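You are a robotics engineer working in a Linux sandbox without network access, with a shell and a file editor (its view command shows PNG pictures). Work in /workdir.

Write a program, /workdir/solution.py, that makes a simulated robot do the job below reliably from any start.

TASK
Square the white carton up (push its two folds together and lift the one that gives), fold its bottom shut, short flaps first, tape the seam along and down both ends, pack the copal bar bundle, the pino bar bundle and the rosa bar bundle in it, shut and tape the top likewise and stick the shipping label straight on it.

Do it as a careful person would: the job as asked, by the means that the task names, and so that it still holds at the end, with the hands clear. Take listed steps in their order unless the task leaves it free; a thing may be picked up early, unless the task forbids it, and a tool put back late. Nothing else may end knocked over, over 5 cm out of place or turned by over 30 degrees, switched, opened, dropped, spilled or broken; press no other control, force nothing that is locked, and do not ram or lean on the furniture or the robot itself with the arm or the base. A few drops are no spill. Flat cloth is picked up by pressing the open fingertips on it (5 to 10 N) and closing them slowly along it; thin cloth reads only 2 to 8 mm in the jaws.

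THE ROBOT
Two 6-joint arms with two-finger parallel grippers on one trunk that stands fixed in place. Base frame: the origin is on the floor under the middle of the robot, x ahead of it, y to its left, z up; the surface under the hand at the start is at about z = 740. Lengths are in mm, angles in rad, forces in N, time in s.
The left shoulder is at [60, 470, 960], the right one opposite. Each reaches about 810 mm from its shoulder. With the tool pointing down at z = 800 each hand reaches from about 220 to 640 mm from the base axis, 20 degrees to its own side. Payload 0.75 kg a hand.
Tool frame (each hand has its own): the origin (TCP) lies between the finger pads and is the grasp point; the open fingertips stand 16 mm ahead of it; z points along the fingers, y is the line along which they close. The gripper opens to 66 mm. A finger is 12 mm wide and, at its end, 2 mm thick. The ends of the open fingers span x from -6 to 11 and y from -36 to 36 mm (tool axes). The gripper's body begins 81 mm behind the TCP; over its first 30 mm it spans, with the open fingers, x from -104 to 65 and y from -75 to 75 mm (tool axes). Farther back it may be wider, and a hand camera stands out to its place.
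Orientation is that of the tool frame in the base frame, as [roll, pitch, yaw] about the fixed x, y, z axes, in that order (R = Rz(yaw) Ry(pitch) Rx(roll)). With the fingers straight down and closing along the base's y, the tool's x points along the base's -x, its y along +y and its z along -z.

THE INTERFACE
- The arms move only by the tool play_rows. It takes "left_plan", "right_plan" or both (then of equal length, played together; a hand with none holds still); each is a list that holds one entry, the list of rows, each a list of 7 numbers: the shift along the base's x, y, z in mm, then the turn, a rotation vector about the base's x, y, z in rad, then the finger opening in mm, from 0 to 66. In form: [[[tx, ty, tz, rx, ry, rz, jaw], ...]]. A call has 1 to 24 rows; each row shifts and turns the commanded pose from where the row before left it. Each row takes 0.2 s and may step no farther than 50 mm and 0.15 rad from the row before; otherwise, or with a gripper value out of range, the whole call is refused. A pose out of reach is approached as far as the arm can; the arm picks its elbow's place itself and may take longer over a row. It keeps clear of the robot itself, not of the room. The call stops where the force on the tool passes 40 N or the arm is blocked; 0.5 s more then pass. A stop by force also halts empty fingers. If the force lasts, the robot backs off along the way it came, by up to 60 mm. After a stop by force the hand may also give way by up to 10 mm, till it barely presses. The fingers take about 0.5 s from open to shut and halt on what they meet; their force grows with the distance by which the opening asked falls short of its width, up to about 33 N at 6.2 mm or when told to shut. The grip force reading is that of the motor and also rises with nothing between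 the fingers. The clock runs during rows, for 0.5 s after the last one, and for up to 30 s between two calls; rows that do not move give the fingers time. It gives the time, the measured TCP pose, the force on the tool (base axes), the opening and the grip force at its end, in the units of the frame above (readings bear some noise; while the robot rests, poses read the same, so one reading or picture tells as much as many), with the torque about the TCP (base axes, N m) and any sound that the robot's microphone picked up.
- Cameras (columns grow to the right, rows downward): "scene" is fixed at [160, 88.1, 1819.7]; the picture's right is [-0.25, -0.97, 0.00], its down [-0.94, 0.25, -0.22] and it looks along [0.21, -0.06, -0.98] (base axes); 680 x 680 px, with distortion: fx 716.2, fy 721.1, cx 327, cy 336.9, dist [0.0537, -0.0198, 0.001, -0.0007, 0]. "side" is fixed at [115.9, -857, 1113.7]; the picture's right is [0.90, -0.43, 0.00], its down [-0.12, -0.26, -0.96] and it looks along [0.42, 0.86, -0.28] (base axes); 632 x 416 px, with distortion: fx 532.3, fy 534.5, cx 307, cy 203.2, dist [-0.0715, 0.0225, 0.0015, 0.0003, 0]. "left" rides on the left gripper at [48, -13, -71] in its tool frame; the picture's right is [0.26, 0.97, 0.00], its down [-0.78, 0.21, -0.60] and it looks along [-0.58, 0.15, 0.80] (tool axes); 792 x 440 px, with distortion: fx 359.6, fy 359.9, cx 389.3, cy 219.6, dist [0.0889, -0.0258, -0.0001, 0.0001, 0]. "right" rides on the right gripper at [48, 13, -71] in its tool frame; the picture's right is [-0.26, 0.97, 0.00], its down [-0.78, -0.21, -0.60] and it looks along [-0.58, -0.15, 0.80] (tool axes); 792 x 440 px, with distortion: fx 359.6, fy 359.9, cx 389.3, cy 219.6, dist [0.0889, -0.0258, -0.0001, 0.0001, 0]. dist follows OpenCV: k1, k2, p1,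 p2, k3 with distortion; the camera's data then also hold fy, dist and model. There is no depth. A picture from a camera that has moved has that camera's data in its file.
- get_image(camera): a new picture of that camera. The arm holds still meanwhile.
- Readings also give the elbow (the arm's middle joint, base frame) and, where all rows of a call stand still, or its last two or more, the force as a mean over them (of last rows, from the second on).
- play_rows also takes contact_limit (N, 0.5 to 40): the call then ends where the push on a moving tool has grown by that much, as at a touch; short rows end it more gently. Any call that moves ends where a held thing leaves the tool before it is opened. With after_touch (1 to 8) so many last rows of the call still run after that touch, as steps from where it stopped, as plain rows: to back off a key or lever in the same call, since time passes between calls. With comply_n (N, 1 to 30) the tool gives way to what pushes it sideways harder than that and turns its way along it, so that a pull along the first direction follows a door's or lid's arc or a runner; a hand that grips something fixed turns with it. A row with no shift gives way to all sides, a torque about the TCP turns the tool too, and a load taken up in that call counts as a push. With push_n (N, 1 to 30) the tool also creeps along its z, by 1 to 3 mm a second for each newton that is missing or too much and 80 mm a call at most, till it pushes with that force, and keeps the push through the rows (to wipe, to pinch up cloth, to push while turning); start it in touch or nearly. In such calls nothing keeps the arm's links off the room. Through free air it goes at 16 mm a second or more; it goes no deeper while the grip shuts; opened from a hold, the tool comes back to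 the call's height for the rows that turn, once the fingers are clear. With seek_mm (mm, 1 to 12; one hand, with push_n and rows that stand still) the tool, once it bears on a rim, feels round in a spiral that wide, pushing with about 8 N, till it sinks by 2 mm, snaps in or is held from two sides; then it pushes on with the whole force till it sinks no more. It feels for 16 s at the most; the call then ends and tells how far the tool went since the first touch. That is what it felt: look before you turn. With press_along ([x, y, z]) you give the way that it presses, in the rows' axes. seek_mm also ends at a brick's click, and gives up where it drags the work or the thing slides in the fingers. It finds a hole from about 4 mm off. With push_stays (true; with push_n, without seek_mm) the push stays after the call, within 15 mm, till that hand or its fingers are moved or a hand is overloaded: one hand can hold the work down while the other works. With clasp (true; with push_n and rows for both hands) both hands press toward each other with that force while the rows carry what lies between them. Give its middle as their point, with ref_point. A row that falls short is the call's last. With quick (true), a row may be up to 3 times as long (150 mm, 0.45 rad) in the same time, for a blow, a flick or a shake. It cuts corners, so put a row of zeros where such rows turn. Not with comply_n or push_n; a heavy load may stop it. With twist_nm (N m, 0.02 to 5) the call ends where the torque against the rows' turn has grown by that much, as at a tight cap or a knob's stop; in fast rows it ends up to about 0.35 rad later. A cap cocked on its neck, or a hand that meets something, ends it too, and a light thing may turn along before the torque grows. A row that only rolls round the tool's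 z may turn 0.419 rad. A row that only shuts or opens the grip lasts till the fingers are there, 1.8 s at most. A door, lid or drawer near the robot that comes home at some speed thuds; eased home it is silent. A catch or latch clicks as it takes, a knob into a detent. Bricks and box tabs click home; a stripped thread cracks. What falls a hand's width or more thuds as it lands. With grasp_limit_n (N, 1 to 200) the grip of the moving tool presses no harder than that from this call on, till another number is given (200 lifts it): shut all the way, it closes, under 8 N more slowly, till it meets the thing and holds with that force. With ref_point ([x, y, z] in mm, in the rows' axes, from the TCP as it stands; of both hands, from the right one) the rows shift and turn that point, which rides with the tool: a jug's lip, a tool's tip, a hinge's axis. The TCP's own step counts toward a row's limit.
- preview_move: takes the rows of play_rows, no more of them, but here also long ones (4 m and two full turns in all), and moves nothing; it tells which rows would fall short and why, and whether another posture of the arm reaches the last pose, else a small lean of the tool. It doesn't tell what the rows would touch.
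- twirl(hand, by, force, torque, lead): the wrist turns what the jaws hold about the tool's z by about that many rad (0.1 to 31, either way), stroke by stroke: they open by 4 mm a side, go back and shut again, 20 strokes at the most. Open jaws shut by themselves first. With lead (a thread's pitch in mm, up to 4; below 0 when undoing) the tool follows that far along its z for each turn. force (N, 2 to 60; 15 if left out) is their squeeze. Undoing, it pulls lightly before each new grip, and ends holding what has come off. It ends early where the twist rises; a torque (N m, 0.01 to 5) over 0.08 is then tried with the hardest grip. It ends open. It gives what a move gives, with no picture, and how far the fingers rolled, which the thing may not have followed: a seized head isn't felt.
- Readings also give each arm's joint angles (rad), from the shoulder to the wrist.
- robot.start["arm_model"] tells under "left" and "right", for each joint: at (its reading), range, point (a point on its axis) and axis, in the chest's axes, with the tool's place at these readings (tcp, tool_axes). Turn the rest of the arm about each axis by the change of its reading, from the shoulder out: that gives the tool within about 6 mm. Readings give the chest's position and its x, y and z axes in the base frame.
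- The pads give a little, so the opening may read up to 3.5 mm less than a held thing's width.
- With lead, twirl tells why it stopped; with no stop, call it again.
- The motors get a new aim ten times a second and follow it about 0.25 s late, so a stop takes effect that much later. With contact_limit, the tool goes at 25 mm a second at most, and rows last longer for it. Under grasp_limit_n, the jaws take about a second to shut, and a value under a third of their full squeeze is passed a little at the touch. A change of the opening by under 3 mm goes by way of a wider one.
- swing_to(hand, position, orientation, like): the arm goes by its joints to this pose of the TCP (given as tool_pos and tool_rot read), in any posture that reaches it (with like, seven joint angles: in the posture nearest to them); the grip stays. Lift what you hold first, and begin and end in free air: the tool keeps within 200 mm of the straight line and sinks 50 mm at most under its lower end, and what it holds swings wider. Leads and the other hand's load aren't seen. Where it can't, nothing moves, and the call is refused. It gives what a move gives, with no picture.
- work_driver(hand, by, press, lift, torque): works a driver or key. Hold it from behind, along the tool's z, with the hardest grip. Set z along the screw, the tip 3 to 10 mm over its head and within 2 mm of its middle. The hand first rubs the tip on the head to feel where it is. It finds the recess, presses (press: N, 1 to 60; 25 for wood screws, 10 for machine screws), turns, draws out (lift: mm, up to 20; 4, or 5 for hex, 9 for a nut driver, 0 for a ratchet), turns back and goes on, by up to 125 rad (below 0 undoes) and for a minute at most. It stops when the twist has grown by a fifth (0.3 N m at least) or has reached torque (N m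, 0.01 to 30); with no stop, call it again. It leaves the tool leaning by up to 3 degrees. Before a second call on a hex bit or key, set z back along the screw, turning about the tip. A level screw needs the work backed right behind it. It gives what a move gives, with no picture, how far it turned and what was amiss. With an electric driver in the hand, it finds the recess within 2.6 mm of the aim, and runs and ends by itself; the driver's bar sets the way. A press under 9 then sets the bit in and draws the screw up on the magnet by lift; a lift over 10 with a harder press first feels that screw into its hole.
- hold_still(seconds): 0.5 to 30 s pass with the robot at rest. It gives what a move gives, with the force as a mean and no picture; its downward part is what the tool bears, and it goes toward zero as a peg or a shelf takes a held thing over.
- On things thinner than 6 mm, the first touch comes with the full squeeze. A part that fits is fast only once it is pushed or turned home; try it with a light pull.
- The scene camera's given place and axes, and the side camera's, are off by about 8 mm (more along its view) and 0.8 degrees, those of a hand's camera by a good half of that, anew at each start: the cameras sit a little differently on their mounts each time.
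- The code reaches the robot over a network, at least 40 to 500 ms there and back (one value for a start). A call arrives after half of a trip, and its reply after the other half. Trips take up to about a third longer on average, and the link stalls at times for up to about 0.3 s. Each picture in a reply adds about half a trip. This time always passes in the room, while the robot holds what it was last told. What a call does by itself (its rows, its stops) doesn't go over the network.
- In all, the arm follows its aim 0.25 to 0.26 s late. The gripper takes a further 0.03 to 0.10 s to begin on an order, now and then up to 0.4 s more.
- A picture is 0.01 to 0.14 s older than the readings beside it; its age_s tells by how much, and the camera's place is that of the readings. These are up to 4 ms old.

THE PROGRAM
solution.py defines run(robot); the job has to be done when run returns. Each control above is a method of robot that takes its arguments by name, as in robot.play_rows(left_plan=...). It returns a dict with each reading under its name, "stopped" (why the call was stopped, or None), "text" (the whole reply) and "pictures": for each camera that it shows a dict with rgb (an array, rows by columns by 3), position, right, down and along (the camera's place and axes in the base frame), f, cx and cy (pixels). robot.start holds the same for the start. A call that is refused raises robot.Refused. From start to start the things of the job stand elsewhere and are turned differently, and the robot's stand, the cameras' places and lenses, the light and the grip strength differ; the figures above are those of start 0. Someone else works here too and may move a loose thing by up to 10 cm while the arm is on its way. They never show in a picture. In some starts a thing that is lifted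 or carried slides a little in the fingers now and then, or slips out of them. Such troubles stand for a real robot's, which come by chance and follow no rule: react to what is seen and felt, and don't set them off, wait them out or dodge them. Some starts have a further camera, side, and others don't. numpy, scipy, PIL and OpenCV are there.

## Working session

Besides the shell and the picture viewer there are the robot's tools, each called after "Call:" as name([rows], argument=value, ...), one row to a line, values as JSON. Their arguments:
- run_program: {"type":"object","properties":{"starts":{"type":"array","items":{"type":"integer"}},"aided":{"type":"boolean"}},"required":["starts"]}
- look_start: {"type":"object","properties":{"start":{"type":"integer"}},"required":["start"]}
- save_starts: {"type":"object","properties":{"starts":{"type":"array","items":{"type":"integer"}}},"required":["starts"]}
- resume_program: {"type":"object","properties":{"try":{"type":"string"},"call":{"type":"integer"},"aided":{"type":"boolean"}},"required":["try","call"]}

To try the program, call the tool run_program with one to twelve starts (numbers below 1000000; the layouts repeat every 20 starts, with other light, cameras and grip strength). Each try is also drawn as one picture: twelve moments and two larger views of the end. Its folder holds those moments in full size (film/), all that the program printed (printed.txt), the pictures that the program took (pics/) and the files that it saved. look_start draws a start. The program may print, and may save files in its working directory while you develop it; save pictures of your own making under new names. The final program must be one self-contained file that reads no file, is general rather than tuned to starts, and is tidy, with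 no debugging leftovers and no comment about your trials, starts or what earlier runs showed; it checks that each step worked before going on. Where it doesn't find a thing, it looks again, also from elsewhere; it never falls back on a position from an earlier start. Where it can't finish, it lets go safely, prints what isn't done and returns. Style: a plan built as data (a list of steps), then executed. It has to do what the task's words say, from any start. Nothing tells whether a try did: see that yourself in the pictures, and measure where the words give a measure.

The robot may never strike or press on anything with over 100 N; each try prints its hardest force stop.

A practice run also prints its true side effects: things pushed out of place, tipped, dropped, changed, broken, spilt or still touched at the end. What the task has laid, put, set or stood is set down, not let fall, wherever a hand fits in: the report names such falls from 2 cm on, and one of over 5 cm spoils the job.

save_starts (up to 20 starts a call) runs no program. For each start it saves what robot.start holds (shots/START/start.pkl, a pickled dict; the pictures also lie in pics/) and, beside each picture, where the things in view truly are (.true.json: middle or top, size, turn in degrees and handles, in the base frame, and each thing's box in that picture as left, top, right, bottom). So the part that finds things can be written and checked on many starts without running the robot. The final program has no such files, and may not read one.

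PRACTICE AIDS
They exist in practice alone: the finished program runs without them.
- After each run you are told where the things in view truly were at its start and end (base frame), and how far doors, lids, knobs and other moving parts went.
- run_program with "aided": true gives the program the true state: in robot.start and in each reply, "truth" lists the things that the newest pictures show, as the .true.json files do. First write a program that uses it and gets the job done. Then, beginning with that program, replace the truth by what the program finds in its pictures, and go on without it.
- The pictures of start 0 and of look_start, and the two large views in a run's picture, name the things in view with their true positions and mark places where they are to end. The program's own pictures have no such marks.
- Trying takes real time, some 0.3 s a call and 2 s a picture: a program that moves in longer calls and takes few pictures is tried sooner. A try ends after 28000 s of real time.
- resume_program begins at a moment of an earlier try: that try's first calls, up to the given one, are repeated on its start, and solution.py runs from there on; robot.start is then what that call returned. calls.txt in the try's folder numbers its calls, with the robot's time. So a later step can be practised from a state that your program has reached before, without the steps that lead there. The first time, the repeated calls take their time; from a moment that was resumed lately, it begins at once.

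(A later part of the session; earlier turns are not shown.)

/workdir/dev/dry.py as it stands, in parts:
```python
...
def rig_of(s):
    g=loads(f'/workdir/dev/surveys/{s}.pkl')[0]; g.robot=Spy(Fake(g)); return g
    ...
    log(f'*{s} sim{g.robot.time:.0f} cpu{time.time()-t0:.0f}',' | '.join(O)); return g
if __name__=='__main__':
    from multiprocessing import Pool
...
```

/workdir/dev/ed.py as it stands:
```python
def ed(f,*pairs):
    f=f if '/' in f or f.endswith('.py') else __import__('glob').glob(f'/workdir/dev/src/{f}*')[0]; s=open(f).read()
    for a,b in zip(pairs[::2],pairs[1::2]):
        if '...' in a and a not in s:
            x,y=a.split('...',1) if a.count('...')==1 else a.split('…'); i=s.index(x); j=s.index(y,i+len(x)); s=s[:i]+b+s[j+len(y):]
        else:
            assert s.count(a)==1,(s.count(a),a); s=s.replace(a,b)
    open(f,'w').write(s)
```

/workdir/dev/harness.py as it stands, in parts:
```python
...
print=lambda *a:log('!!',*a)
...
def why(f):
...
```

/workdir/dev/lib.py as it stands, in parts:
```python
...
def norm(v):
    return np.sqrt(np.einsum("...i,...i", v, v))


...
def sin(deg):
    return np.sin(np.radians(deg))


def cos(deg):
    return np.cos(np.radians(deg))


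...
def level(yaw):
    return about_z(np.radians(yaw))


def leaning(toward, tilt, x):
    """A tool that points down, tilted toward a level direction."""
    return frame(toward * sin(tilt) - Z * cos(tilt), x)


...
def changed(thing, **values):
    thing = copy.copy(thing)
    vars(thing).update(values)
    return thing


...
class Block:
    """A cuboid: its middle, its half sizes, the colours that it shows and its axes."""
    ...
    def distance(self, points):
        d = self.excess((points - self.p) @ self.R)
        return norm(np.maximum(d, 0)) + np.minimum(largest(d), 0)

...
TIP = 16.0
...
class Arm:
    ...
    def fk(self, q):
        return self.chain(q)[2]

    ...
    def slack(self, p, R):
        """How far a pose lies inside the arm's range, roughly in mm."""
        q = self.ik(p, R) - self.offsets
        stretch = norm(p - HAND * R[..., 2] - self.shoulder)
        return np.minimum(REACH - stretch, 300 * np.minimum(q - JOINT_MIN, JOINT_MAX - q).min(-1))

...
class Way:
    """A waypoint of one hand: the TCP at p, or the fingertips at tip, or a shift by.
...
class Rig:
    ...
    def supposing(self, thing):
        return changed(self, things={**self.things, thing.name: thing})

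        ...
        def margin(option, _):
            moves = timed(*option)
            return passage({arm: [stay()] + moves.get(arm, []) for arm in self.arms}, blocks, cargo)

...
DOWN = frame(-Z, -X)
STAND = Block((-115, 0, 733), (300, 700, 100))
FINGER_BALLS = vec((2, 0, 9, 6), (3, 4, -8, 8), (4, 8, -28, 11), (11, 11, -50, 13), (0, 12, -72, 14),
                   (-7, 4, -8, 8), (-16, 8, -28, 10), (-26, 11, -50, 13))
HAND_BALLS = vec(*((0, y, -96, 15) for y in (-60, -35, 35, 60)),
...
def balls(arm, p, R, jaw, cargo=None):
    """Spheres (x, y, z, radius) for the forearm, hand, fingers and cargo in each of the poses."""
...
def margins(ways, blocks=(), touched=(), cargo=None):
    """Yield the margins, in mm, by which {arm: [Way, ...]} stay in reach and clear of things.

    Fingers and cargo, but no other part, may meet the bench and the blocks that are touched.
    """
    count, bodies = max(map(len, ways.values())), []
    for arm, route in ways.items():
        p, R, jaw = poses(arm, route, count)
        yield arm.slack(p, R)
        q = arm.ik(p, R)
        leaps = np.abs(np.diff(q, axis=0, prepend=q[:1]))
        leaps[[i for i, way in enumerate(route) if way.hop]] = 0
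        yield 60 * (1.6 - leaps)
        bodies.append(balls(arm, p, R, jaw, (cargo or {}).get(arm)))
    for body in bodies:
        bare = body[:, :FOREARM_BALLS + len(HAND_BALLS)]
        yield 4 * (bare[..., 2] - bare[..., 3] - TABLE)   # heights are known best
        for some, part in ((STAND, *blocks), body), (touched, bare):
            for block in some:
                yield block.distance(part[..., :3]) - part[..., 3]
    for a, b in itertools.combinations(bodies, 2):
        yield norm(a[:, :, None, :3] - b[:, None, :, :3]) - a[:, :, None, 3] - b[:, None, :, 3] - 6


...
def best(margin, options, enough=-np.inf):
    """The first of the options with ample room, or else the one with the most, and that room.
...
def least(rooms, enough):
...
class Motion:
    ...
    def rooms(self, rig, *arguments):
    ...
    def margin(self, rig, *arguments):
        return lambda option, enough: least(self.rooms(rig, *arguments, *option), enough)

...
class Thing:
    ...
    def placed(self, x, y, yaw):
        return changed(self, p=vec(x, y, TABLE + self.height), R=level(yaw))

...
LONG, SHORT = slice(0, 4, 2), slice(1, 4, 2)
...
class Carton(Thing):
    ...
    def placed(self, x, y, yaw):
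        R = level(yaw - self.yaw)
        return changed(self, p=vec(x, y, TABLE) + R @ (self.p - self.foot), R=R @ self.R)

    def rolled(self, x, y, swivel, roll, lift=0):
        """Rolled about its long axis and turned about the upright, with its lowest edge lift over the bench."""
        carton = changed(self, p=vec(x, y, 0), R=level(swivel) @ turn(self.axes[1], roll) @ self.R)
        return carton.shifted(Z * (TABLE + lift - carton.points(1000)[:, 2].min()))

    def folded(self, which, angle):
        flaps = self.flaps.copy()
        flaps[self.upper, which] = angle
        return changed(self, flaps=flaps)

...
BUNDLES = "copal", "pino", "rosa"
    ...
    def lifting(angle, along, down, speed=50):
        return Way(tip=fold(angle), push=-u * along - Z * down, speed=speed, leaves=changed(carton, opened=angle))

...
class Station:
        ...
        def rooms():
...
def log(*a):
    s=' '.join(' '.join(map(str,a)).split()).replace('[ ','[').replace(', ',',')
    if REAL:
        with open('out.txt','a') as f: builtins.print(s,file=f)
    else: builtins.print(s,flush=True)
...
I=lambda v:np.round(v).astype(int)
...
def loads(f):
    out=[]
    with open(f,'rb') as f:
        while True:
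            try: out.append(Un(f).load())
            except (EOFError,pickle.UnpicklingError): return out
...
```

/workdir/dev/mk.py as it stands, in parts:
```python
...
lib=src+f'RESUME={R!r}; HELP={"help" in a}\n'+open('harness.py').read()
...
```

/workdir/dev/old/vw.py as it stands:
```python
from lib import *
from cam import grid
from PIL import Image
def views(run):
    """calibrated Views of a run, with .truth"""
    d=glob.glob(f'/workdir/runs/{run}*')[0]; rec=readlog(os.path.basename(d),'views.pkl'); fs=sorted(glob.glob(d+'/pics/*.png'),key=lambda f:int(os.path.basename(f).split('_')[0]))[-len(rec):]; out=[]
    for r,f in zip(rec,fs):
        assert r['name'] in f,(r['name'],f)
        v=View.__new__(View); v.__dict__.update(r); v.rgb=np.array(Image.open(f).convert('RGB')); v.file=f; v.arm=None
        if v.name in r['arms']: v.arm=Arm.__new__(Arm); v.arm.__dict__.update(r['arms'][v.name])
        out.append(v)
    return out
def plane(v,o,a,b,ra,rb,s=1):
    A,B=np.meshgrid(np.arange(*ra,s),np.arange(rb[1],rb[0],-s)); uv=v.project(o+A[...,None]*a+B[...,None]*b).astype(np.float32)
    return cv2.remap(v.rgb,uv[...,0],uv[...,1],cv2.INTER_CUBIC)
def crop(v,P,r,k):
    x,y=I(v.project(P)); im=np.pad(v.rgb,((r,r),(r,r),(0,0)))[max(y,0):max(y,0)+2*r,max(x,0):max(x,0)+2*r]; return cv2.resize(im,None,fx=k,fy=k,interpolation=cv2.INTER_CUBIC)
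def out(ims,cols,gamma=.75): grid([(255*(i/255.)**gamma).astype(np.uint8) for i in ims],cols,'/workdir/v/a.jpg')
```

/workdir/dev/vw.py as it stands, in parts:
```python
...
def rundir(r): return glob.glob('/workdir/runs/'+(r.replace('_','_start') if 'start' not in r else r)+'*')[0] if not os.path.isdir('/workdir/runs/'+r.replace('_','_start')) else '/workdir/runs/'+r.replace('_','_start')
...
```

```bash
cd /workdir/runs; tail -n 8 070_start62/out.txt | cut -c1-250; tail -n 12 070_start62/printed.txt | cut -c1-250; ls 070_start62; grep -n -A45 '^=6' 070_start63/out.txt | head -48 | cut -c1-170; cat ../dev/cl.py
```

```text
=0 calibrate #0 0s [399 -104 -87]
calls.txt
film
film.png
log.pkl
marks.pkl
out.txt
pics
printed.txt
solution.py
views.pkl
23:=6 square_up #104 164s [393 -140 -84]
24-see carton #110 [393 -137 -84] s[9] moved[0 0 0] err[0 2 -1 0]
25-floors {'l': 1.2,'r': -0.3}
26-see carton #135 [387 -73 -86] k0 z68 o32 f[0 0 0 0] s[2,9,9] moved[-7 64 -2] err[0 1 -1 0 0 0 0 0 0]
27-!! Could not square the carton: the carton is not square.
28-see carton #144 [387 -73 -86] k0 z67 o32 f[0 0 0 0] s[9] moved[0 0 0] err[1 1 -2 0 0 0 0 0 0]
29-=5 bring #144 234s [386 -74 -86] k-0 z69 o32 f[0 0 0 0]
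30-choose work [395 -136 -84] m12 1s
31-see carton #150 [387 -74 -86] k0 z66 o33 f[0 0 0 0] s[8] moved[1 -1 0] err[1 1 -3 0 1 0 0 0 0]
32-see carton #158 [394 -114 -85] k0 z66 o10 f[0 0 0 0] s[9] moved[-1 22 -1] err[0 2 -2 0]
33-choose work [395 -136 -84] m11 1s
34-see carton #164 [395 -115 -85] s[8] moved[1 0 0] err[1 1 -2 0]
35-see carton #172 [396 -137 -84] s[9] moved[0 4 -1] err[0 2 -1 0]
36:=6 square_up #172 272s [396 -139 -84]
37-see carton #178 [397 -137 -84] s[9] moved[1 0 0] err[1 2 -2 0]
38-see carton #195 [391 -73 -86] k0 z67 o32 f[0 0 0 0] s[2,8,8] moved[-6 64 -2] err[0 1 -1 0 0 0 0 0 0]
39-!! Could not square the carton: the carton is not square.
40-see carton #204 [391 -73 -86] k0 z67 o32 f[0 0 0 0] s[9] moved[0 0 0] err[0 1 -2 0 0 0 0 0 0]
41-=5 bring #204 334s [391 -74 -86] k-0 z69 o32 f[0 0 0 0]
42-choose work [395 -136 -84] m12 1s
43-see carton #210 [392 -73 -86] k0 z66 o33 f[0 0 0 0] s[8] moved[1 0 0] err[1 1 -3 0 1 0 0 0 0]
44-see carton #218 [395 -115 -85] k0 z67 o10 f[0 0 0 0] s[9] moved[0 21 -1] err[0 2 -2 0 2 0 0 0 0]
45-choose work [395 -136 -84] m11 2s
46-see carton #224 [396 -115 -85] k0 z67 o8 f[0 0 0 0] s[8] moved[1 0 0] err[1 1 -2 0 0 0 0 0 0]
47-see carton #232 [394 -137 -84] k0 z68 o8 f[0 0 0 0] s[9] moved[-1 4 0] err[0 2 -1 0]
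48:=6 square_up #232 372s [394 -139 -83]
49-see carton #238 [395 -137 -83] s[9] moved[1 0 0] err[1 2 -2 0]
50-see carton #257 [392 -81 -86] k0 z67 o33 f[0 0 0 0] s[2,8,8] moved[-4 56 -2] err[0 1 -1 0 0 0 0 0 0]
51-!! Could not square the carton: the carton is not square.
52-see carton #266 [392 -81 -86] k0 z67 o33 f[0 0 0 0] s[9] moved[0 0 0] err[0 1 -2 0 0 0 0 0 0]
53-!! Not done: square the carton; stand the carton bottom up; place the carton to shut its bottom; fold the short bottom flaps; fold the long bottom flaps; take the tape
54-END [391 -83 -86] k-0 z69 o32 f[0 0 0 0] low [0 0 0 0] copal[-423 120 0]/85/0 pino[-348 136 0]/85/0 rosa[-344 -10 0]/11/0 label[-189 100 75]/-57/0
55-END #266 436s real 679 cpu 49
# cl.py RUN_start n0 n1 : hands in the box frame (u,n,z) per call
from vw import *
def show(r,n0,n1):
    d=rundir(r); g=loads(d+'/marks.pkl')[-1]['rig']
    for e in loads(d+'/log.pkl'):
        if n0<=e['n']<=n1:
            g.robot=Spy.__new__(Spy); g.robot.truth=e['truth']; c=g.true('carton') or g.carton; foot,u,n=c.axes; F=vec(u,n,Z); rows=[len(v[0]) for k,v in e['args'].items() if 'plan' in k]
            log(e['n'],e['control'][:4],rows,cstr(c),*[f"| {a.name[0]} {I(F@(a.tip-foot))} lag{I(F@(a.goal[0]-a.pose[0]))} F{I(F@a.force)} w{a.width:.0f}"+(f' q{np.round(a.read,2).tolist()}' if 'q' in os.environ else '') for a in e['arms'] if a.name[0] in os.environ.get('A','lr')],e['heard'],e['text'][:0])
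a=sys.argv[1:]
for r,n0,n1 in zip(a[::3],a[1::3],a[2::3]): show(r,int(n0),int(n1))
```

```bash
cd /workdir/dev; export OMP_NUM_THREADS=1; tail -n 3 ../runs/070_start62/calls.txt; ls -la ../runs/070_start62/ | awk '{print $5,$8,$9}'; cat ../runs/070_start62/printed.txt; python3 cl.py 070_63 120 128 | cut -c1-200; grep -A3 '^=6' ../runs/068_start49/out.txt | cut -c1-100;  grep -A3 '^=6' ../runs/068_start53/out.txt | cut -c1-100
```

```text
30 53.5 s hold_still
31 53.7 s get_image
32 53.9 s get_image
  
4096 06:54 .
4096 06:52 ..
630 1970 calls.txt
4096 06:54 film
947019 1970 film.png
133221 06:53 log.pkl
5166 06:52 marks.pkl
34 06:52 out.txt
4096 06:53 pics
0 06:52 printed.txt
109042 06:52 solution.py
93774 06:53 views.pkl
120 play [8,8] [394 -140 -84] | l [-109 -12 3] lag[1 -2 -2] F[-11 -3 6] w0 | r [234 -14 7] lag[-2 -1 -1] F[5 2 1] w0
121 play [1] [394 -141 -84] | l [-109 -12 3] lag[0 -3 -2] F[-9 -4 5] w0 | r [234 -14 7] lag[-2 -2 -2] F[5 0 2] w0
122 play [1] [394 -141 -84] | l [-109 -12 3] lag[0 -3 -2] F[-9 -3 5] w0 | r [234 -14 7] lag[-2 -1 -2] F[5 -1 6] w0
123 play [5,5] [394 -141 -84] | l [-109 -12 3] lag[0 -3 -2] F[-30 -3 8] w0 | r [234 -14 6] lag[-2 -2 -2] F[28 -1 7] w0
124 play [16,16] [395 -143 -84] k0 z69 o36 f[0 0 0 0] | l [-110 -13 3] lag[-1 -3 -2] F[-12 1 6] w0 | r [209 -14 78] lag[2 -4 -7] F[10 0 2] w0
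125 play [14,14] [396 -143 -85] k-0 z69 o76 f[0 0 0 0] | l [-112 -12 1] lag[1 -7 0] F[-17 -3 12] w0 | r [134 -13 128] lag[-21 -3 3] F[27 -9 18] w0
126 play [12] [386 -74 -86] k-0 z69 o32 f[0 0 0 0] | l [-164 -18 166] lag[0 -1 0] F[3 4 -1] w0 | r [179 -14 123] lag[3 4 8] F[1 -1 1] w0
127 play [24] [386 -74 -86] k-0 z69 o32 f[0 0 0 0] | l [-166 -19 166] lag[2 0 0] F[2 2 -1] w0 | r [81 -14 92] lag[82 4 64] F[2 -2 1] w0
128 play [24] [386 -74 -86] k-0 z69 o32 f[0 0 0 0] | l [-166 -19 167] lag[3 0 -1] F[2 2 -2] w0 | r [80 -13 92] lag[83 4 64] F[1 -1 1] w0
=6 square_up #132 202s [392 -107 -77]
see carton #138 [394 -106 -77] s[9] moved[1 0 0] err[1 1 0 0]
floors {'l': -0.2,'r': 0.2}
see carton #162 [396 -122 -77] k0 z69 o91 f[0 0 0 0] s[8] moved[2 -16 0] err[0 1 0 0 0 0 0 0 0]
=6 square_up #117 174s [362 -119 -77]
see carton #123 [362 -119 -77] s[9] moved[0 0 0] err[0 0 4 0]
floors {'l': -1.5,'r': 0.3}
see carton #147 [363 -132 -77] k0 z70 o91 f[0 0 0 0] s[8] moved[1 -13 1] err[-1 0 1 0 0 0 0 0 0]
```

```bash
cd /workdir/dev; export OMP_NUM_THREADS=1; python3 - <<'E'
from ed import ed
ed('60','''(60, 8, 2, 8, 4, 50), (72, 7, 8, 6, 4, 50), (85, 6, 20, 2, 4, 50))''','''(60, 8, 2, 8, 4, 50), (70, 7, 5, 7, 4, 50))''',
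'''    yield opening(stages[:-4])
    yield opening(stages[-4:])
    yield {left: [Way(by=10 * Z + 2 * u...Way(by=130 * Z - 110 * u)]}
''','''    yield opening(stages[:-3])
    yield opening(stages[-3:])
    yield {left: [backing(70, 7)]}   # higher up, the hand is out of the rising wall's way
    yield {left: [backing(80, 5), backing(90, 2)], right: [lifting(80, 6, 12), lifting(90, 5, 20)]}
    yield {left: [Way(by=15 * Z - 20 * u), Way(by=110 * Z - 105 * u)]}
''',
'''    def opening(stages):''','''    def backing(angle, along):
        return Way(tip=stop + 32 * (u * cos(angle) + Z * sin(angle)), push=u * along, speed=40)

    def opening(stages):''')
E
grep -h -B1 "robot's body" ../runs/*/out.txt | grep -v '^--' | paste - - | sed 's/out of reach,approached as far as the arm can//; s/F\[[^]]*\]//g; s/the arm would meet the robot.s body//' | cut -c1-170 | sort | uniq | head -30; ls; grep -n "getstate\|def grip_on\|SUP" -A3 harness.py | head -70 | cut -c1-260
```

```text
#0 right hand  row 21 (row 21: ; short by 2.0 mm and 0.052 rad)	#307 play_rows | l [329 -127 909]  w54 | r [34 -433 984]  w66
#0 right hand  row 21 (row 21: ; short by 4.0 mm and 0.087 rad)	#363 play_rows | l [412 -88 868]  w54 | r [210 -256 865]  w0
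#0 right hand  row 22 (row 22: ; short by 3.0 mm and 0.087 rad)	#345 play_rows | l [326 -126 909]  w54 | r [35 -431 982]  w66
#0 right hand  row 3 (row 3: ; short by 10.0 mm and 0.0 rad)	
#0 right hand  row 3 (row 3: ; short by 10.0 mm and 0.0 rad)	#413 play_rows | l [417 -88 867]  w54 | r [213 -252 861]  w0
#0 right hand  row 3 (row 3: ; short by 14.0 mm and 0.0 rad)	#388 play_rows | l [416 -88 868]  w54 | r [211 -252 863]  w0
#0 right hand  row 3 (row 3: ; short by 6.0 mm and 0.0 rad)	#269 play_rows | l [331 -131 909]  w54 | r [35 -432 982]  w66
#0 right hand  row 3 (row 3: ; short by 7.0 mm and 0.0 rad)	#428 play_rows | l [422 -89 866]  w54 | r [215 -251 860]  w0
#0 right hand  row 3 (row 3: ; short by 9.0 mm and 0.0 rad)	#452 play_rows | l [425 -90 864]  w54 | r [216 -249 857]  w0
#114 195s play_ | l [ 322  503 1046] e[2 3 2] r[0 0 0]  w0 | r [ 277 -239  799] e[-2  2  3] r[0 0 0]  w36 {'right hand out of reach, approached as far as the arm can': "r
#288 689s play_ | l [298 172 865] e[ 6  2 18] r[0 0 0]  w0 | r [334   8 908] e[-3  4  5] r[1 0 0]  w30 {'left hand out of reach, approached as far as the arm can': "row 7
__pycache__
cam.py
cl.py
dry.py
e61.py
e65.py
ed.py
f
gl.py
harness.py
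lay.py
layouts.pkl
lb.py
lib.py
lo.py
mk.py
mm.py
o
old
p
p1.py
pen.py
pt.py
rs.py
rv.py
show.py
src
surveys
sv.py
t1.py
t2.py
t3.py
tc.py
tg.py
tl.py
tw.py
tx.py
ty.py
up.py
vw.py
29:View.__getstate__=lambda s:{k:v for k,v in vars(s).items() if k not in('rgb','image','paints','arm_depth')}
30-class Spy:
31-    def __init__(s,robot): s.r=robot; s.start=robot.start; s.Refused=robot.Refused; s.n=0; s.pics=0; s.truth={}; s.time=0; s.note(s.start)
32-    def note(s,r):
--
74:    def __getstate__(s): return {k:v for k,v in vars(s).items() if k not in('robot','album')}
75-    def true(s,name): return true_thing(s.robot.truth,name,s.shift)
76-    def call(s,control,**a):
77-        n=s.robot.n
--
95:_locate,_grip_on,_attempt,_choose,_support=locate,grip_on,attempt,choose,support; SUP=[]
96-def support(*a,**k):
97:    r=_support(*a,**k); SUP.append(int(10*r)); return r
98-def locate(g,name,views=None,free=None):
99:    old=g.things[name]; SUP.clear()
100-    try: out=_locate(g,name,views,free)
101-    except Trouble:
102:        t=g.true(name); log(f'  LOST {name} #{g.robot.n}',SUP[:12],t and (cstr(t) if name=='carton' else (I(t.p),round(t.yaw),t.tilt)))
103-        if not(HELP and t): raise
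104-        g.note(changed(old,**vars(t))); return g.glance(*g.arms)
105:    a,t=g.things[name],g.true(name); s=f'  see {name} #{g.robot.n} {cstr(a) if name=="carton" else I(a.place)} s{SUP[:5]} moved{I(error_of(a,old)[[0,1,3]])}'
106-    if t:
107-        e=error_of(a,t); bad=np.abs(e[:4]).max()>6 or np.abs(e).max()>9; s+=f' err{I(e)}'+' BAD'*int(bad)
108-        if bad and HELP: g.note(changed(a,**vars(t)))
--
110:def grip_on(g,arm,name,grip,*a):
111:    SUP.clear(); r=_grip_on(g,arm,name,grip,*a); t=None
112-    if name=='gun': t=gun_truth(g)
113-    elif g.true(name): t=changed(g.things[name].held(arm.tip,arm.pose[1],grip),p=g.true(name).p).grip(arm.tip,arm.pose[1])
114:    s=f'  grip {name} #{g.robot.n} meant{gstr(grip)} seen{gstr(r)} true{gstr(t)} s{SUP} w{arm.width}'
115:    if name=='label' and t: s=f"  grip label #{g.robot.n} s{SUP} seen{r and (I(r[0]),round(-yaw_of(r[1][:,2]),1))} true{I(t[0])} {wrap(g.true(name).yaw-yaw_of(arm.pose[1][:,2])):.1f}"
116-    if name=='gun' and t:
117-        e=(Gun.roller-r[0])@r[1]@t[1].T-(Gun.roller-t[0]) if r else vec(99,0,0); s+=f' roller err{I(e)}'
118-        if HELP and norm(e)>8: r=t; s+=' BAD'
```

```bash
cd /workdir/dev; export OMP_NUM_THREADS=1; cat src/05_shapes.py | head -64; sed -n 55,94p harness.py | cut -c1-240; sed -n 119,175p harness.py | cut -c1-240
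```

```text
class Block:
    """A cuboid: its middle, its half sizes, the colours that it shows and its axes."""

    def __init__(self, p, half, paints="", R=np.eye(3)):
        self.p, self.half, self.paints, self.R = vec(p), vec(half), paints, R

    def moved(self, p, R):
        return type(self)(p + R @ self.p, self.half, self.paints, R @ self.R)

    def excess(self, local):
        return np.abs(local) - self.half

    def distance(self, points):
        d = self.excess((points - self.p) @ self.R)
        return norm(np.maximum(d, 0)) + np.minimum(largest(d), 0)

    def points(self, step=1000):
        """A grid of points that fills the block; at the least, its corners."""
        lines = [np.linspace(-h, h, int(2 * h / step) + 2) if h > 2 else 0 for h in self.half]
        return self.p + np.stack(np.meshgrid(*lines), -1).reshape(-1, 3) @ self.R.T

    def depth(self, eye, rays):
        """How far each ray from the eye goes till it meets the block."""
        start, rays = (eye - self.p) @ self.R, rays @ self.R + 1e-9
        a, b = (-self.half - start) / rays, (self.half - start) / rays
        near, far = largest(np.minimum(a, b)), -largest(-np.maximum(a, b))
        return np.where((near < far) & (near > 0), near, np.inf)

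    def outline(self, eye, step=9):
        """Points on the outline, each with its direction; all in the block's own axes."""
        found = []
        for i, j, k in (0, 1, 2), (1, 2, 0), (2, 0, 1):
            for a, b in itertools.product((1, -1), repeat=2):
                if (a * eye[j] > self.half[j]) != (b * eye[k] > self.half[k]):
                    for t in spaced(self.half[i], step):
                        row = [0] * 6
                        row[i], row[j], row[k], row[3 + i] = t, a * self.half[j], b * self.half[k], 1
                        found.append(row)
        return found


class Drum(Block):
    """A cylinder about its z axis."""

    def excess(self, local):
        return np.stack([norm(local[..., :2]), np.abs(local[..., 2])], -1) - self.half[1:]

    def outline(self, eye, step=7):
        found, (radius, half) = [], self.half[1:]
        for side in 1, -1:
            for out in map(heading, spaced(180, np.degrees(step / radius))):
                if (out @ eye > radius) != (side * eye[2] > half):
                    found.append([*(out * radius + Z * side * half), -out[1], out[0], 0])
            out = heading(yaw_of(eye) + side * np.degrees(np.arccos(min(radius / norm(eye[:2]), 1))))
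            if norm(eye[:2]) > radius:
                found += [[*(out * radius + Z * t), *Z] for t in spaced(half, step)]
        return found


def spaced(half, step):
    return np.linspace(-half, half, int(2 * half / step) + 2)[1:-1]


    if shift: th=changed(th,p=shift[1]@th.p+shift[0],R=shift[1]@th.R)
    return th
def cstr(c): return f"{I(c.place)} k{np.degrees(np.arcsin(np.clip(c.R[2,1],-1,1))):.0f} z{c.p[2]-740:.0f} o{c.opened:.0f} f{I(c.folds)}" if c.opened>8 else str(I(c.place))
def error_of(a,t):
    e=np.r_[(a.foot-t.foot)[:2],a.p[2]-t.p[2],wrap(a.yaw-t.yaw,180)]
    return np.r_[e,a.opened-t.opened,a.folds-t.folds] if a.name=='carton' and t.opened>8 else e
def gun_truth(g):
    t=g.robot.truth.get('red tape gun')
    if not t or not g.shift: return
    R=g.right; Q=R.pose[1]; h,c=[(g.shift[1]@vec(x)+g.shift[0]-R.tip)@Q for x in(t['handles'][0],t['centre'])]
    def rot(x): return turn(X,x[2])@level(x[1])@leaning(X,x[0],Z)
    def res(x):
        G=rot(x); return np.r_[57*(unit(G@(c-h))-unit(vec(94.3,16,0))),np.degrees(np.arccos((Q@G.T)[2,2]))-t['tilt'],x[2]/12]
    G=rot(least_squares(res,[47,0,0]).x); return vec(94.3,16,2)-G@c,G
def gstr(h):
    if not h: return '-'
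    G=h[1]; return f'{I(h[0])}/{np.degrees(np.arcsin(G[0,2])):.1f}/{np.degrees(np.arcsin(G[0,1])):.1f}/t{np.degrees(np.arcsin(G[2,1])):.0f}'
class DevRig(Rig):
    shift=None; heard=""
    def __getstate__(s): return {k:v for k,v in vars(s).items() if k not in('robot','album')}
    def true(s,name): return true_thing(s.robot.truth,name,s.shift)
    def call(s,control,**a):
        n=s.robot.n
        try: Rig.call(s,control,**a)
        finally:
            if s.robot.n>n and REAL:
                r=s.robot.reply; h=str(r.get('heard') or '')
                if h: log('  heard',f'#{s.robot.n}',{k:h.count(k) for k in('rip','snap','thud','click','crack') if k in h} or h)
                if r['stopped']: s.say(control)
                for k in r:
                    if 'out of reach' in k: s.say(control); log('#0',k,r[k])
                dump(dict(n=s.robot.n,time=r['time'],control=control,args=a,truth=s.robot.truth,arms=s.arms,heard=h,text=r['text'] if r['stopped'] else '',torque=[r[x.name+'_ft_torque'] for x in s.arms]),'log.pkl')
    def look(s,c):
        v=Rig.look(s,c); v.n=s.robot.n; dump(dict(view=v,truth=s.robot.truth,things=s.things,shift=s.shift),'views.pkl'); return v
    def feel_down(s):
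        h=Rig.feel_down(s)
        if REAL: log('  floors',{a.name[0]:round(float(v),1) for a,v in h.items()})
        return h
    def say(s,tag,*x):
        log(f"#{s.robot.n} {tag}",*[f"| {a.name[0]} {I(a.tip)} F{I(a.force)} w{a.width:.0f}" for a in s.arms],*x)
    log(s); return r
def why(f):
    global margins
    W=[]; old=margins
    def spy(ways,blocks=(),touched=(),cargo=None):
        names=[a.name[0]+k for a in ways for k in('.reach','.jump')]+[f'{a.name[0]}.{k}' for a in ways for k in['bench','stand']+[f'b{I(b.p)}' for b in blocks]+[f't{I(b.p)}' for b in touched]]+['arms']
        for k,m in zip(names,old(ways,blocks,touched,cargo)):
            i=np.unravel_index(m.argmin(),m.shape); x=''
            if 'reach' in k:
                a=[a for a in ways if a.name[0]==k[0]][0]; p,R,_=poses(a,ways[a],999); q=a.ik(p[i[0]],R[i[0]])-a.offsets; j=np.minimum(q-JOINT_MIN,JOINT_MAX-q); x=f'q{j.argmin()+1}={q[j.argmin()]:.1f}' if abs(300*j.min()-m.min())<.01 else '
            W.append((m.min(),f'{k}{[int(j) for j in i]}{x}')); yield m
    margins=spy
    try: m=f()
    finally: margins=old
    return f'm{m:.0f} '+(min(W)[1] if min(W)[0]<=m else 'thing')*int(m<10)
def variant(s,rig,*a):
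    o,m=best(s.margin(rig,*a),s.options)
    if m<TALK: log('  plan',s.purpose,o,why(lambda:least(s.rooms(rig,*a,*o),-np.inf)))
    if m<-3 and REAL: raise Trouble('there is no room to '+s.purpose)
    return o
Motion.variant=variant; TALK=4; SPLIT={}
def choose(what,margin,options):
    t=time.time(); o,m=best(margin,options)
    if what=='move the hands':
        if m<TALK: log('  travel',[getattr(x,'name',x) for x in o],why(lambda:margin(o,0)),[f.name for f in traceback.extract_stack()[-5:-3]])
    else: log('  choose',what.split()[0],o if o is None else I(o),f'm{m:.0f} {time.time()-t:.0f}s')
    if m<-3 and REAL or o is None: raise Trouble('there is no room to '+what)
    return o
_bp=Station.best_place
def bp(s,*a):
    t=time.time(); o,m=_bp(s,*a); log('  choose work',o if o is None else I(o),f'm{m:.0f} {time.time()-t:.0f}s'); return o,m
Station.best_place=bp
def attempt(g,title,action,*args):
    i=next((i for i,s in enumerate(PLAN) if s.title==title),None); sp=g.robot
    if i is not None and REAL:
        dump(dict(i=i,n=sp.n,time=sp.time,truth=sp.truth,rig=g),'marks.pkl'); t=g.true('carton')
        log(f'={i} {action.__name__} #{sp.n} {sp.time:.0f}s',cstr(t) if t and cstr(t)!=getattr(g,'said','') else ''); g.said=t and cstr(t)
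    global CALL_ROWS; CALL_ROWS=SPLIT.get(i,24)
    ok=_attempt(g,title,action,*args)
    if action is survey and ok and g.true('carton'):
        a,b=map(vec,zip(*[(t.foot,g.true(k).foot) for k,t in g.things.items() if g.true(k) and norm(t.foot-g.true(k).foot)<25])); A,B=a-a.mean(0),b-b.mean(0)
        R=about_z(np.cross(B,A)[:,2].sum()/(B*B).sum()); g.shift=a.mean(0)-R@b.mean(0),R
        log('  survey',f'z{g.origin[2]:.1f} front {g.bench_front}',*[f'{k}{I(e)}' for k,t in g.things.items() if g.true(k) and np.abs(e:=error_of(t,g.true(k))).max()>2.5],'' if 'leaflet' in g.things else 'NO LEAFLET')
    return ok
def report(g):
    c=g.true('carton')
    if c:
        o,u,n=c.axes; log('END',cstr(c),'low',I(c.flaps[1-c.upper]),*[f'{k}{I((t.p-o)@frame(Z,u))}/{wrap(t.yaw-c.yaw,180):.0f}/{t.tilt}' for k in(*BUNDLES,'label') if (t:=g.true(k))])
    log(f'END #{g.robot.n} {g.robot.time:.0f}s real {time.time()-T0:.0f} cpu {time.process_time():.0f}')
def run(robot):
    sp=Spy(robot); g=DevRig(sp); i=0
    if sp.time>2:
        ms=[m for r,n in RESUME for m in loads(f'/workdir/runs/{r}/marks.pkl') if m['n']==n]
        m=min(ms,key=lambda m:sum(norm(a.read-b.read) for a,b in zip(m['rig'].arms,g.arms))+abs(m['time']-sp.time)/100)
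        g=m['rig']; g.robot=sp; sp.n=m['n']; sp.truth=m['truth'] if sp.truth else {}; i=m['i']
    try: execute(g,i)
    except Exception as e: log('EXC',repr(e),[f'{f.name}:{f.line[:70]}' for f in traceback.extract_tb(e.__traceback__)[-4:]])
```

```bash
cd /workdir/dev; export OMP_NUM_THREADS=1; cat > bd.py <<'E'
from vw import *
for r,ns in (('070_50',(403,428,452)),('070_61',(363,388,413))):
    for e in loads(rundir(r)+'/log.pkl'):
        if e['n'] in ns:
            a=e['arms'][1]; p,R=a.fk(a.read); b=balls(a,p[None],R[None],[0])[0]
            d=norm(b[:,:2]-a.shoulder[:2])-b[:,3]; i=np.argmin(d+1e3*(b[:,2]>1000)); log(r,e['n'],I(a.shoulder),i,I(b[i]),round(d[i]),np.round(a.read,2))
E
python3 bd.py
```

```text
070_50 403 [60 -470 960] 20 [153 -379 913 24] 107 [0.8 -0.4 2.8 1. 0.3 1.9]
070_50 428 [60 -470 960] 20 [150 -376 913 24] 106 [0.8 -0.4 2.8 0.9 0.2 2. ]
070_50 452 [60 -470 960] 20 [150 -373 911 24] 108 [0.8 -0.3 2.8 1. 0.2 2. ]
070_61 363 [60 -470 960] 20 [156 -384 919 24] 105 [0.8 -0.4 2.8 0.9 0.3 1.9]
070_61 388 [60 -470 960] 20 [157 -380 916 24] 109 [0.8 -0.4 2.8 0.9 0.3 1.9]
070_61 413 [60 -470 960] 20 [158 -379 914 24] 109 [0.8 -0.4 2.8 0.9 0.2 1.9]
```

```bash
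cd /workdir/dev; export OMP_NUM_THREADS=1; python3 - <<'E'
from ed import ed
ed('35','''        yield arm.slack(p, R)
''','''        yield np.minimum(arm.slack(p, R), 2 * (STAND.distance(p + TIP * R[..., 2]) - STAND_BERTH))
''','''STAND = Block((-115, 0, 733), (300, 700, 100))
''','''STAND = Block((-115, 0, 733), (300, 700, 100))
STAND_BERTH = 40   # the robot does not let its fingertips come nearer to its stand
''')
ed('harness.py',"""    def true(s,name): return true_thing""","""    def __copy__(s): o=object.__new__(type(s)); vars(o).update(vars(s)); return o
    def true(s,name): return true_thing""")
E
./mk.py; cat > pl.py <<'E'
# pl.py layouts : margins of top taping by place
from dry import *
def pl(s,places):
    g=rig_of(s); lib.log=lambda *a:None
    for k in BUNDLES: g.things.pop(k)
    c=changed(g.carton,opened=89).rolled(0,0,180,-90); c=c.rolled(0,0,0,180)
    for place in places:
        h=g.supposing(c.folded(LONG,-48).placed(*place)); O=[]
        for m in (long_folding,taping):
            o,_=best(m.margin(h),m.options); O.append(why(lambda:least(m.rooms(h,*o),-np.inf)))
        print(s,place,*O)
if __name__=='__main__':
  for s in sys.argv[1:]: pl(int(s),[(x,y,a) for x,y in ((355,-150),(345,-165)) for a in (-37,-40,-45,-49)])
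E
python3 pl.py 26 30 21
```

```text
23 07:28
```

```bash
cd /workdir/dev; export OMP_NUM_THREADS=1; sed -i 's/print(s,place/log(s,place/' pl.py; python3 pl.py 26 30 21; sed -n 60,261p src/40_things.py
```

```text
26 (355,-150,-37) m15 m-11 thing
26 (355,-150,-40) m15 m-11 thing
26 (355,-150,-45) m15 m-8 thing
26 (355,-150,-49) m12 m13
26 (345,-165,-37) m15 m-11 thing
26 (345,-165,-40) m15 m-10 thing
26 (345,-165,-45) m15 m12
26 (345,-165,-49) m4 r.reach[1] m21
30 (355,-150,-37) m15 m-12 r.b[597 -178 872][11,39]
30 (355,-150,-40) m15 m-12 thing
30 (355,-150,-45) m15 m-12 thing
30 (355,-150,-49) m12 m-12 thing
30 (345,-165,-37) m15 m-12 thing
30 (345,-165,-40) m15 m-12 thing
30 (345,-165,-45) m15 m-12 thing
30 (345,-165,-49) m4 r.reach[1] m-12 thing
21 (355,-150,-37) m15 m-12 thing
21 (355,-150,-40) m15 m-12 thing
21 (355,-150,-45) m15 m-10 thing
21 (355,-150,-49) m12 m8 thing
21 (345,-165,-37) m15 m-12 thing
21 (345,-165,-40) m15 m-11 thing
21 (345,-165,-45) m15 m6 thing
21 (345,-165,-49) m4 r.reach[1] m21
    def gripped(self, grip, off=NO_PUSH, **way):
        """The way at which a hand has that grip on it, or is off it by a shift."""
        return Way(tip=self.p + self.R @ grip[0] + off, R=self.R @ grip[1], **way)

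    def brought(self, grip, **way):
        """The way at which a hand with that grip has brought it here."""
        return self.gripped(grip, leaves=self, **way)

    def held(self, tip, tool, grip):
        """The thing, where it is in that grip with the fingertips there and the tool turned so."""
        R = tool @ grip[1].T
        return changed(self, p=tip - R @ grip[0], R=R)


class Bundle(Thing):
    yaws = range(-90, 90, 4)
    parts = Block((0, 0, 12.5), (86.5, 17, 12), PALE + " copal"),

    @property
    def marks(self):
        return Block((0, 0, 20), (83, 13, 0), PALE + " copal"), Block((0, 0, 20), (20, 13, 0), self.name)


class Label(Thing):
    """Its x points from the edge that overhangs the feeder to the far edge."""

    parts = Block((0, 0, 0), (45, 30, 0.1), "card"),


class Feeder(Thing):
    outlet = vec(-38, 0, 75)
    parts = Block((4.5, 0, 37), (54, 59, 37), "slate black"), Label.parts[0].moved(outlet, np.eye(3))
    marks = (Block((30, 0, 75), (24, 55, 0), "slate"), Block((-20, 46, 75), (25, 10, 0), "slate"),
             Block((-20, -46, 75), (25, 10, 0), "slate"), Block(outlet, (41, 26, 0), "card"))

    @property
    def label(self):
        return Label("label", self.p + self.R @ self.outlet, self.R)


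class Leaflet(Thing):
    yaws = range(-40, 41, 3)
    parts = Block((-21, 0, 132.5), (1, 210, 151), "card", turn(Y, 30)),
    marks = (Block((-80, 0, 0), (15, 205, 0), PALE),
             Block((-80, 228, 0), (16, 12, 0), "bench"), Block((-80, -228, 0), (16, 12, 0), "bench"))


class Gun(Thing):
    """The tape gun. Its x runs along the handle to the head, its z along the roll's axle."""

    height = 27
    home = None                                  # its place at first
    hold = vec(44, 0, -16), leaning(X, 51, Z)    # the grip in which it hangs
    firmness = 1.0                               # how hard it is pressed on, against the usual
    roller = vec(235, -34, 0)
    parts = (Block((5, 0, 0), (63, 10.5, 16), "red"), Drum((130, 26.5, 0), (53, 53, 26), "tape"),
             Drum((130, 26.5, 28), (37, 37, 2), "red"), Drum(roller, (12, 12, 27), "black slate tape"),
             Block((200, 6.5, 0), (52, 0.3, 24), "tape", level(-62.7)),
             Block((112, 9, -27), (57, 30, 0.7), PALE + " slate"))
    marks = (Block((5, 0, 40), (58, 9, 0), "red"), Drum((130, 26.5, 53), (33, 33, 0), "red"),
             Drum((130, 26.5, 53), (50, 50, 0), "red tape"))

    @property
    def nose(self):
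        return self.p + self.R @ self.roller


CARD = 3.6
LENGTH, WIDTH, FLAP = 210.0, 130.0, 65.0                  # inner sizes
END, SIDE = LENGTH / 2 + CARD / 2, WIDTH / 2 + CARD / 2   # from the middle to the middle of a wall
LONG_CREASE, SHORT_CREASE = 48.0, 44.0                    # from the middle to the flaps' creases
BOTTOM, TOP = 0, 1
LONG, SHORT = slice(0, 4, 2), slice(1, 4, 2)


@functools.lru_cache(64)
def carton_parts(opened, folds):
    """The four walls, the four bottom flaps and the four top flaps."""
    reach = WIDTH * vec(cos(opened), 0, sin(opened))
    left, right = vec(-LENGTH, 0, -WIDTH) / 2, vec(LENGTH, 0, -WIDTH) / 2
    corners = left, right, right + reach, left + reach, left
    walls, flaps = [], ([], [])
    for i, (a, b) in enumerate(zip(corners, corners[1:])):
        half, along = norm(b - a) / 2, unit(b - a)
        inward, crease = vec(-along[2], 0, along[0]), (LONG_CREASE, SHORT_CREASE)[i % 2]
        middle = (a + b - inward * CARD) / 2
        walls.append(Block(middle, (half, crease, CARD / 2), PALE, vec(along, Y, inward).T))
        for end, out in enumerate((-Y, Y)):
            c, s = cos(folds[4 * end + i]), sin(folds[4 * end + i])
            axes = vec(along, out * c + inward * s, inward * c - out * s)
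            flaps[end].append(Block(middle + out * crease + axes[1] * FLAP / 2,
                                    (half - 3, FLAP / 2, CARD / 2), PALE, axes.T))
    return *walls, *flaps[BOTTOM], *flaps[TOP]


class Carton(Thing):
    """Its x runs along it, y from bottom to top, z from the front wall to the back wall."""

    yaws = range(-150, -9, 3)
    height = WIDTH / 2 + CARD   # its origin is the middle that it has when square
    opened = 2.0                # angle between the front wall and the end walls
    flaps = np.zeros((2, 4))    # folded inward, by end and wall

    @property
    def parts(self):
        return carton_parts(self.opened, tuple(self.flaps.flat))

    def firm_blocks(self):
        return self.folded(LONG, -150).blocks()

    @property
    def marks(self):
        if self.opened < 45:
            return Block((WIDTH / 2, 0, 10), (165, 108, 0), "card"),
        return Block((0, 0, 45), (END, SIDE if self.stands else 110, 0), PALE + " tape"),

    @property
    def spread(self):
        if self.stands:
            return 10, 10, 1.5, 1, 1, 4, 2, *[1.5 if self.folds.min() > 80 else 8] * 4
        return 10, 10, 1, 0, 0, 4, 1 + self.opened / 20

    @property
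    def hinges(self):
        """What may be bent otherwise than expected: the upper flaps, or else the walls (None)."""
        return (0, 2, 1, 3) if self.stands else (None,)

    def bent(self, hinge):
        if hinge is None:
            return [self, *(changed(self, opened=angle) for angle in range(2, 105, 3))]
        return [self, *(self.folded(hinge, angle) for angle in range(-60, 91, 6))]

    @property
    def flat(self):
        return self.opened < 7

    @property
    def stands(self):
        return abs(self.R[2, 1]) > 0.7

    @property
    def upper(self):
        return TOP if self.R[2, 1] > 0 else BOTTOM

    @property
    def folds(self):
        return self.flaps[self.upper]

    @property
    def rim(self):
        """Height of the upper long creases over the bench."""
        return 2 * LONG_CREASE + (CARD / 2 if self.upper == TOP else FLAP)

    @property
    def yaw(self):
        """Heading of the long axis, toward the robot's right."""
        return wrap(super().yaw + 70, 180) - 70

    @property
    def foot(self):
        middle = self.p + self.stands * self.R[:, 0] * WIDTH / 2 * cos(self.opened)
        return vec(*middle[:2], TABLE)

    @property
    def axes(self):
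        """The foot, the long axis and the level axis across it, which points away from the robot."""
        return self.foot, heading(self.yaw), heading(self.yaw + 90)

    def wall(self, outward):
        """The number of the wall that faces that way."""
        return int(np.argmax(vec(-Z, X, Z, -X) @ (outward @ self.R)))

    def fold(self, outward):
        """How far the upper flap of that wall is folded in."""
        return self.folds[self.wall(outward)]

    def on_flap(self, outward, angle, radius):
        """A point on the upper flap of that wall, were it folded so far, and the normal of its outer face."""
        wall = self.blocks()[self.wall(outward)]
        hinge = vec(*wall.p[:2], TABLE + self.rim - LONG_CREASE + wall.half[1])
        outward = heading(yaw_of(-wall.R[:, 2]))
        return hinge + radius * (Z * cos(angle) - outward * sin(angle)), outward * cos(angle) + Z * sin(angle)

    def placed(self, x, y, yaw):
        R = level(yaw - self.yaw)
        return changed(self, p=vec(x, y, TABLE) + R @ (self.p - self.foot), R=R @ self.R)

    def rolled(self, x, y, swivel, roll, lift=0):
        """Rolled about its long axis and turned about the upright, with its lowest edge lift over the bench."""
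        carton = changed(self, p=vec(x, y, 0), R=level(swivel) @ turn(self.axes[1], roll) @ self.R)
        return carton.shifted(Z * (TABLE + lift - carton.points(1000)[:, 2].min()))

    def folded(self, which, angle):
        flaps = self.flaps.copy()
        flaps[self.upper, which] = angle
        return changed(self, flaps=flaps)

    def nudged(self, x, axes):
        carton = self.folded(slice(4), self.folds + x[7:11])
        return changed(Thing.nudged(carton, x, axes), opened=self.opened + x[6])
```

```bash
cd /workdir/dev; export OMP_NUM_THREADS=1; python3 - <<'E'
from ed import ed
ed('65','''        return Way(tip=tip, R=leaning(level(right_swivel) @ n, 35, Z), jaw=0, push=-normal * force, speed=speed, **way)
''','''        R = leaning(level(right_swivel) @ n, 35, Z)
        return Way(tip=tip + out * u, R=R, jaw=0, push=-normal * force, speed=speed, **way)
''')
E
./mk.py; python3 tl.py 070 | cut -c1-220; python3 tc.py 070_start51 | cut -c1-200; cat tc.py; grep -h "grip gun" ../runs/070*/out.txt | cut -c1-200
```

```text
23 07:29
070_48 212 ok [40 -1 -23]/49.0/-0.4/t-2 e[2 -1 2] 14r[-138 1 -51]-51 14r[-122 1 -32]-49~~ 24r[-44 2 12]-13~~~ 1r[-44 2 12]-13 24r[123 0 4]47~~~ 17r[120 -1 -43]66~ 11r[128 0 -42]21S 9r[183 2 54]5
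070_48 443 ok [40 -1 -21]/49.3/-0.5/t-2 e[2 -1 5] 14r[-139 2 -50]-51 14r[-123 4 -15]-50~~ 24r[-46 4 12]-13~~ 1r[-48 4 11]-12 24r[124 4 4]46~~~ 17r[122 7 -45]65~ 11r[132 6 -42]20~S 9r[187 11 59]3
070_50 199 ok [43 -1 -14]/47.5/-0.2/t1 e[2 -3 6] 14r[-140 2 -49]-51 14r[-123 0 -19]-51~~ 24r[-43 1 12]-14~~ 1r[-44 -1 11]-13 24r[120 -4 6]47~~~ 17r[121 -6 -44]66~ 11r[127 -4 -41]21S 9r[187 -4 53]4
070_51 202 GAPS [45 -1 -19]/48.3/-0.2/t0 e[1 -2 5] 14r[-141 2 -50]-52 14r[-123 1 -26]-49~ 24r[-44 5 12]-13~~S 1r[-42 2 12]-14 24r[120 -6 1]47~~~ 17r[121 -6 -53]64~ 11r[131 -4 -42]19 9r[187 -1 51]3S
070_51 269 ok [46 -1 -19]/49.3/-0.1/t0 e[1 -2 6] 14r[-142 4 -47]-51 14r[-122 3 -24]-49~ 24r[-45 5 12]-13~~~ 1r[-43 2 12]-14 24r[122 -4 3]47~~~ 17r[120 -2 -58]62~ 11r[130 0 -41]18 9r[187 2 53]2S
070_51 502 GAPS [46 -1 -20]/48.2/-0.3/t-0 e[1 -1 6] 14r[-138 4 -46]-52 14r[-121 3 -21]-48~ 24r[-44 2 11]-14~~S 1r[-43 2 11]-14 24r[123 -5 2]47~~~ 17r[122 -2 -51]63~~S 11r[133 -2 -43]19 9r[186 0 56]3S
070_51 568 GAPS [45 -1 -19]/49.1/-0.3/t-0 e[1 -2 3] 14r[-141 0 -51]-52 14r[-122 3 -25]-47~~S 24r[-38 6 11]-15~~S 1r[-36 2 12]-15 24r[119 0 3]47~~~ 17r[122 2 -59]61~~S 11r[134 4 -44]17 9r[184 -1 54]3S
070_51 634 GAPS [47 -1 -19]/48.8/-0.4/t1 e[1 -2 6] 14r[-143 3 -50]-51 14r[-123 4 -25]-48~~S 24r[-37 1 11]-16~~S 1r[-37 -3 10]-16 24r[120 -5 1]47~~~ 17r[121 -1 -56]62~~S 11r[132 4 -44]18~ 9r[180 -3 56]4S
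070_61 155 ok [46 -1 -21]/47.0/-0.7/t-2 e[3 -2 4] 14r[-141 4 -47]-52 14r[-122 4 -15]-51~~ 24r[-47 2 12]-13~~ 1r[-47 2 12]-13 24r[123 0 5]46~~~ 17r[120 1 -41]66~~ 11r[129 1 -40]20S 9r[185 2 57]3
070_64 205 ok [44 -1 -22]/50.7/-0.6/t-2 e[1 2 6] 14r[-137 4 -50]-51 14r[-122 5 -23]-50~~ 24r[-44 8 12]-13~~~ 1r[-42 5 12]-13 24r[124 -5 3]47~~~ 17r[120 0 -43]66~~ 11r[128 0 -44]21S 9r[188 -2 54]3
070_64 447 ok [46 0 -25]/50.1/-0.5/t-3 e[0 -1 4] 14r[-134 6 -47]-52 14r[-121 4 -21]-50~~~S 24r[-41 -2 10]-13~~~~ 1r[-41 -2 10]-13 24r[125 -6 3]46~~~ 17r[121 -2 -44]65~ 11r[131 -3 -44]20~S 9r[189 -4 55]3
070_start51 229 GAPS . i9r9! i9r9! . . . . . . . . . . . . . .
070_start51 296 i9r9! i9r9! i9r9! . . . . . . s8i6l9r4! s9i7l9r9! s9i9l9r9! s9i9l9r9! s9l9! l9! l9! l9!
070_start51 529 GAPS . i9r9! i8r9! . . . . . . . . . . . . . .
070_start51 595 GAPS . i9r9! i8r9! . . . . . . . . . . . . . .
070_start51 661 GAPS . i9r9! i8r9! . . . . . . . . . . . . . .
# tc.py RUN..: redo tape checks, per spot ratio
from vw import *
import re
for d in sorted(sum((glob.glob(f'/workdir/runs/{r}*') for r in sys.argv[1:]),[])):
    txt=open(d+'/out.txt').read(); r=os.path.basename(d)
    for m in re.finditer(r'check_tape #(\d+).*\n(?:(?!see).*\n)*see carton #(\d+).*\n(.*)',txt):
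        V=list(views(r,int(m[1]),int(m[2]),True))[-4:]; c=[x for x in loads(d+'/views.pkl') if x['view'].n>int(m[2])]; c=c[0]['things']['carton'] if c else V[0].true('carton'); foot,u,n=c.axes
        lid=foot+Z*(c.rim+2); W=lambda out,ds:[(lid+out*(END+2)-Z*x,out) for x in ds]
        spots=W(u,(49,30,12))+[(lid+u*a,Z) for a in range(100,-101,-20)]+W(-u,(12,30,49)); s=''
        for p,nn in spots:
            P=p+np.outer((0,42,-42),n); x=''
            for v in V:
                if v.shows(P).all() and unit(v.p-p)@nn>.25:
                    R,_,B=v.colours(P).T; b=B/R; x+=v.name[1 if v.name=='side' else 0]+str(min(9,int(10*b[0]/b[1:].max())))
            s+=' '+x+'!'*int(not shows_tape(V,c,p,nn)) if not shows_tape(V,c,p,nn) else ' .'
        log(r,m[1],'GAPS'*('gaps' in m[3]),s)
grip gun #220 meant[44 0 -16]/51.0/0.0/t0 seen[40 -1 -23]/49.0/-0.4/t-2 true[42 1 -19]/48.6/-1.2/t-3 s[5] w21.6 roller err[2 -1 2]
grip gun #451 meant[44 0 -16]/51.0/0.0/t0 seen[40 -1 -21]/49.3/-0.5/t-2 true[42 0 -17]/49.5/-1.0/t1 s[6] w21.6 roller err[2 -1 5]
grip gun #206 meant[44 0 -16]/51.0/0.0/t0 seen[43 -1 -14]/47.5/-0.2/t1 true[46 -2 -16]/49.8/-0.9/t1 s[5] w21.6 roller err[2 -3 6]
grip gun #210 meant[44 0 -16]/51.0/0.0/t0 seen[45 -1 -19]/48.3/-0.2/t0 true[46 -2 -17]/49.0/-0.7/t0 s[6] w21.8 roller err[1 -2 5]
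grip gun #277 meant[44 0 -16]/51.0/0.0/t0 seen[46 -1 -19]/49.3/-0.1/t0 true[47 -2 -16]/50.1/-0.4/t1 s[6] w21.8 roller err[1 -2 6]
grip gun #510 meant[44 0 -16]/51.0/0.0/t0 seen[46 -1 -20]/48.2/-0.3/t-0 true[48 -3 -18]/48.9/-0.4/t2 s[5] w21.8 roller err[1 -1 6]
grip gun #576 meant[44 0 -16]/51.0/0.0/t0 seen[45 -1 -19]/49.1/-0.3/t-0 true[46 -2 -17]/49.4/-0.7/t-1 s[5] w21.8 roller err[1 -2 3]
grip gun #642 meant[44 0 -16]/51.0/0.0/t0 seen[47 -1 -19]/48.8/-0.4/t1 true[48 -3 -17]/49.7/-0.6/t2 s[6] w21.8 roller err[1 -2 6]
grip gun #162 meant[44 0 -16]/51.0/0.0/t0 seen[46 -1 -21]/47.0/-0.7/t-2 true[49 -3 -20]/48.0/-0.7/t-2 s[6] w21.8 roller err[3 -2 4]
grip gun #212 meant[44 0 -16]/51.0/0.0/t0 seen[44 -1 -22]/50.7/-0.6/t-2 true[45 0 -16]/50.4/-0.5/t1 s[6] w21.8 roller err[1 2 6]
grip gun #454 meant[44 0 -16]/51.0/0.0/t0 seen[46 0 -25]/50.1/-0.5/t-3 true[46 0 -19]/49.2/-0.9/t-2 s[6] w21.8 roller err[0 -1 4]
```

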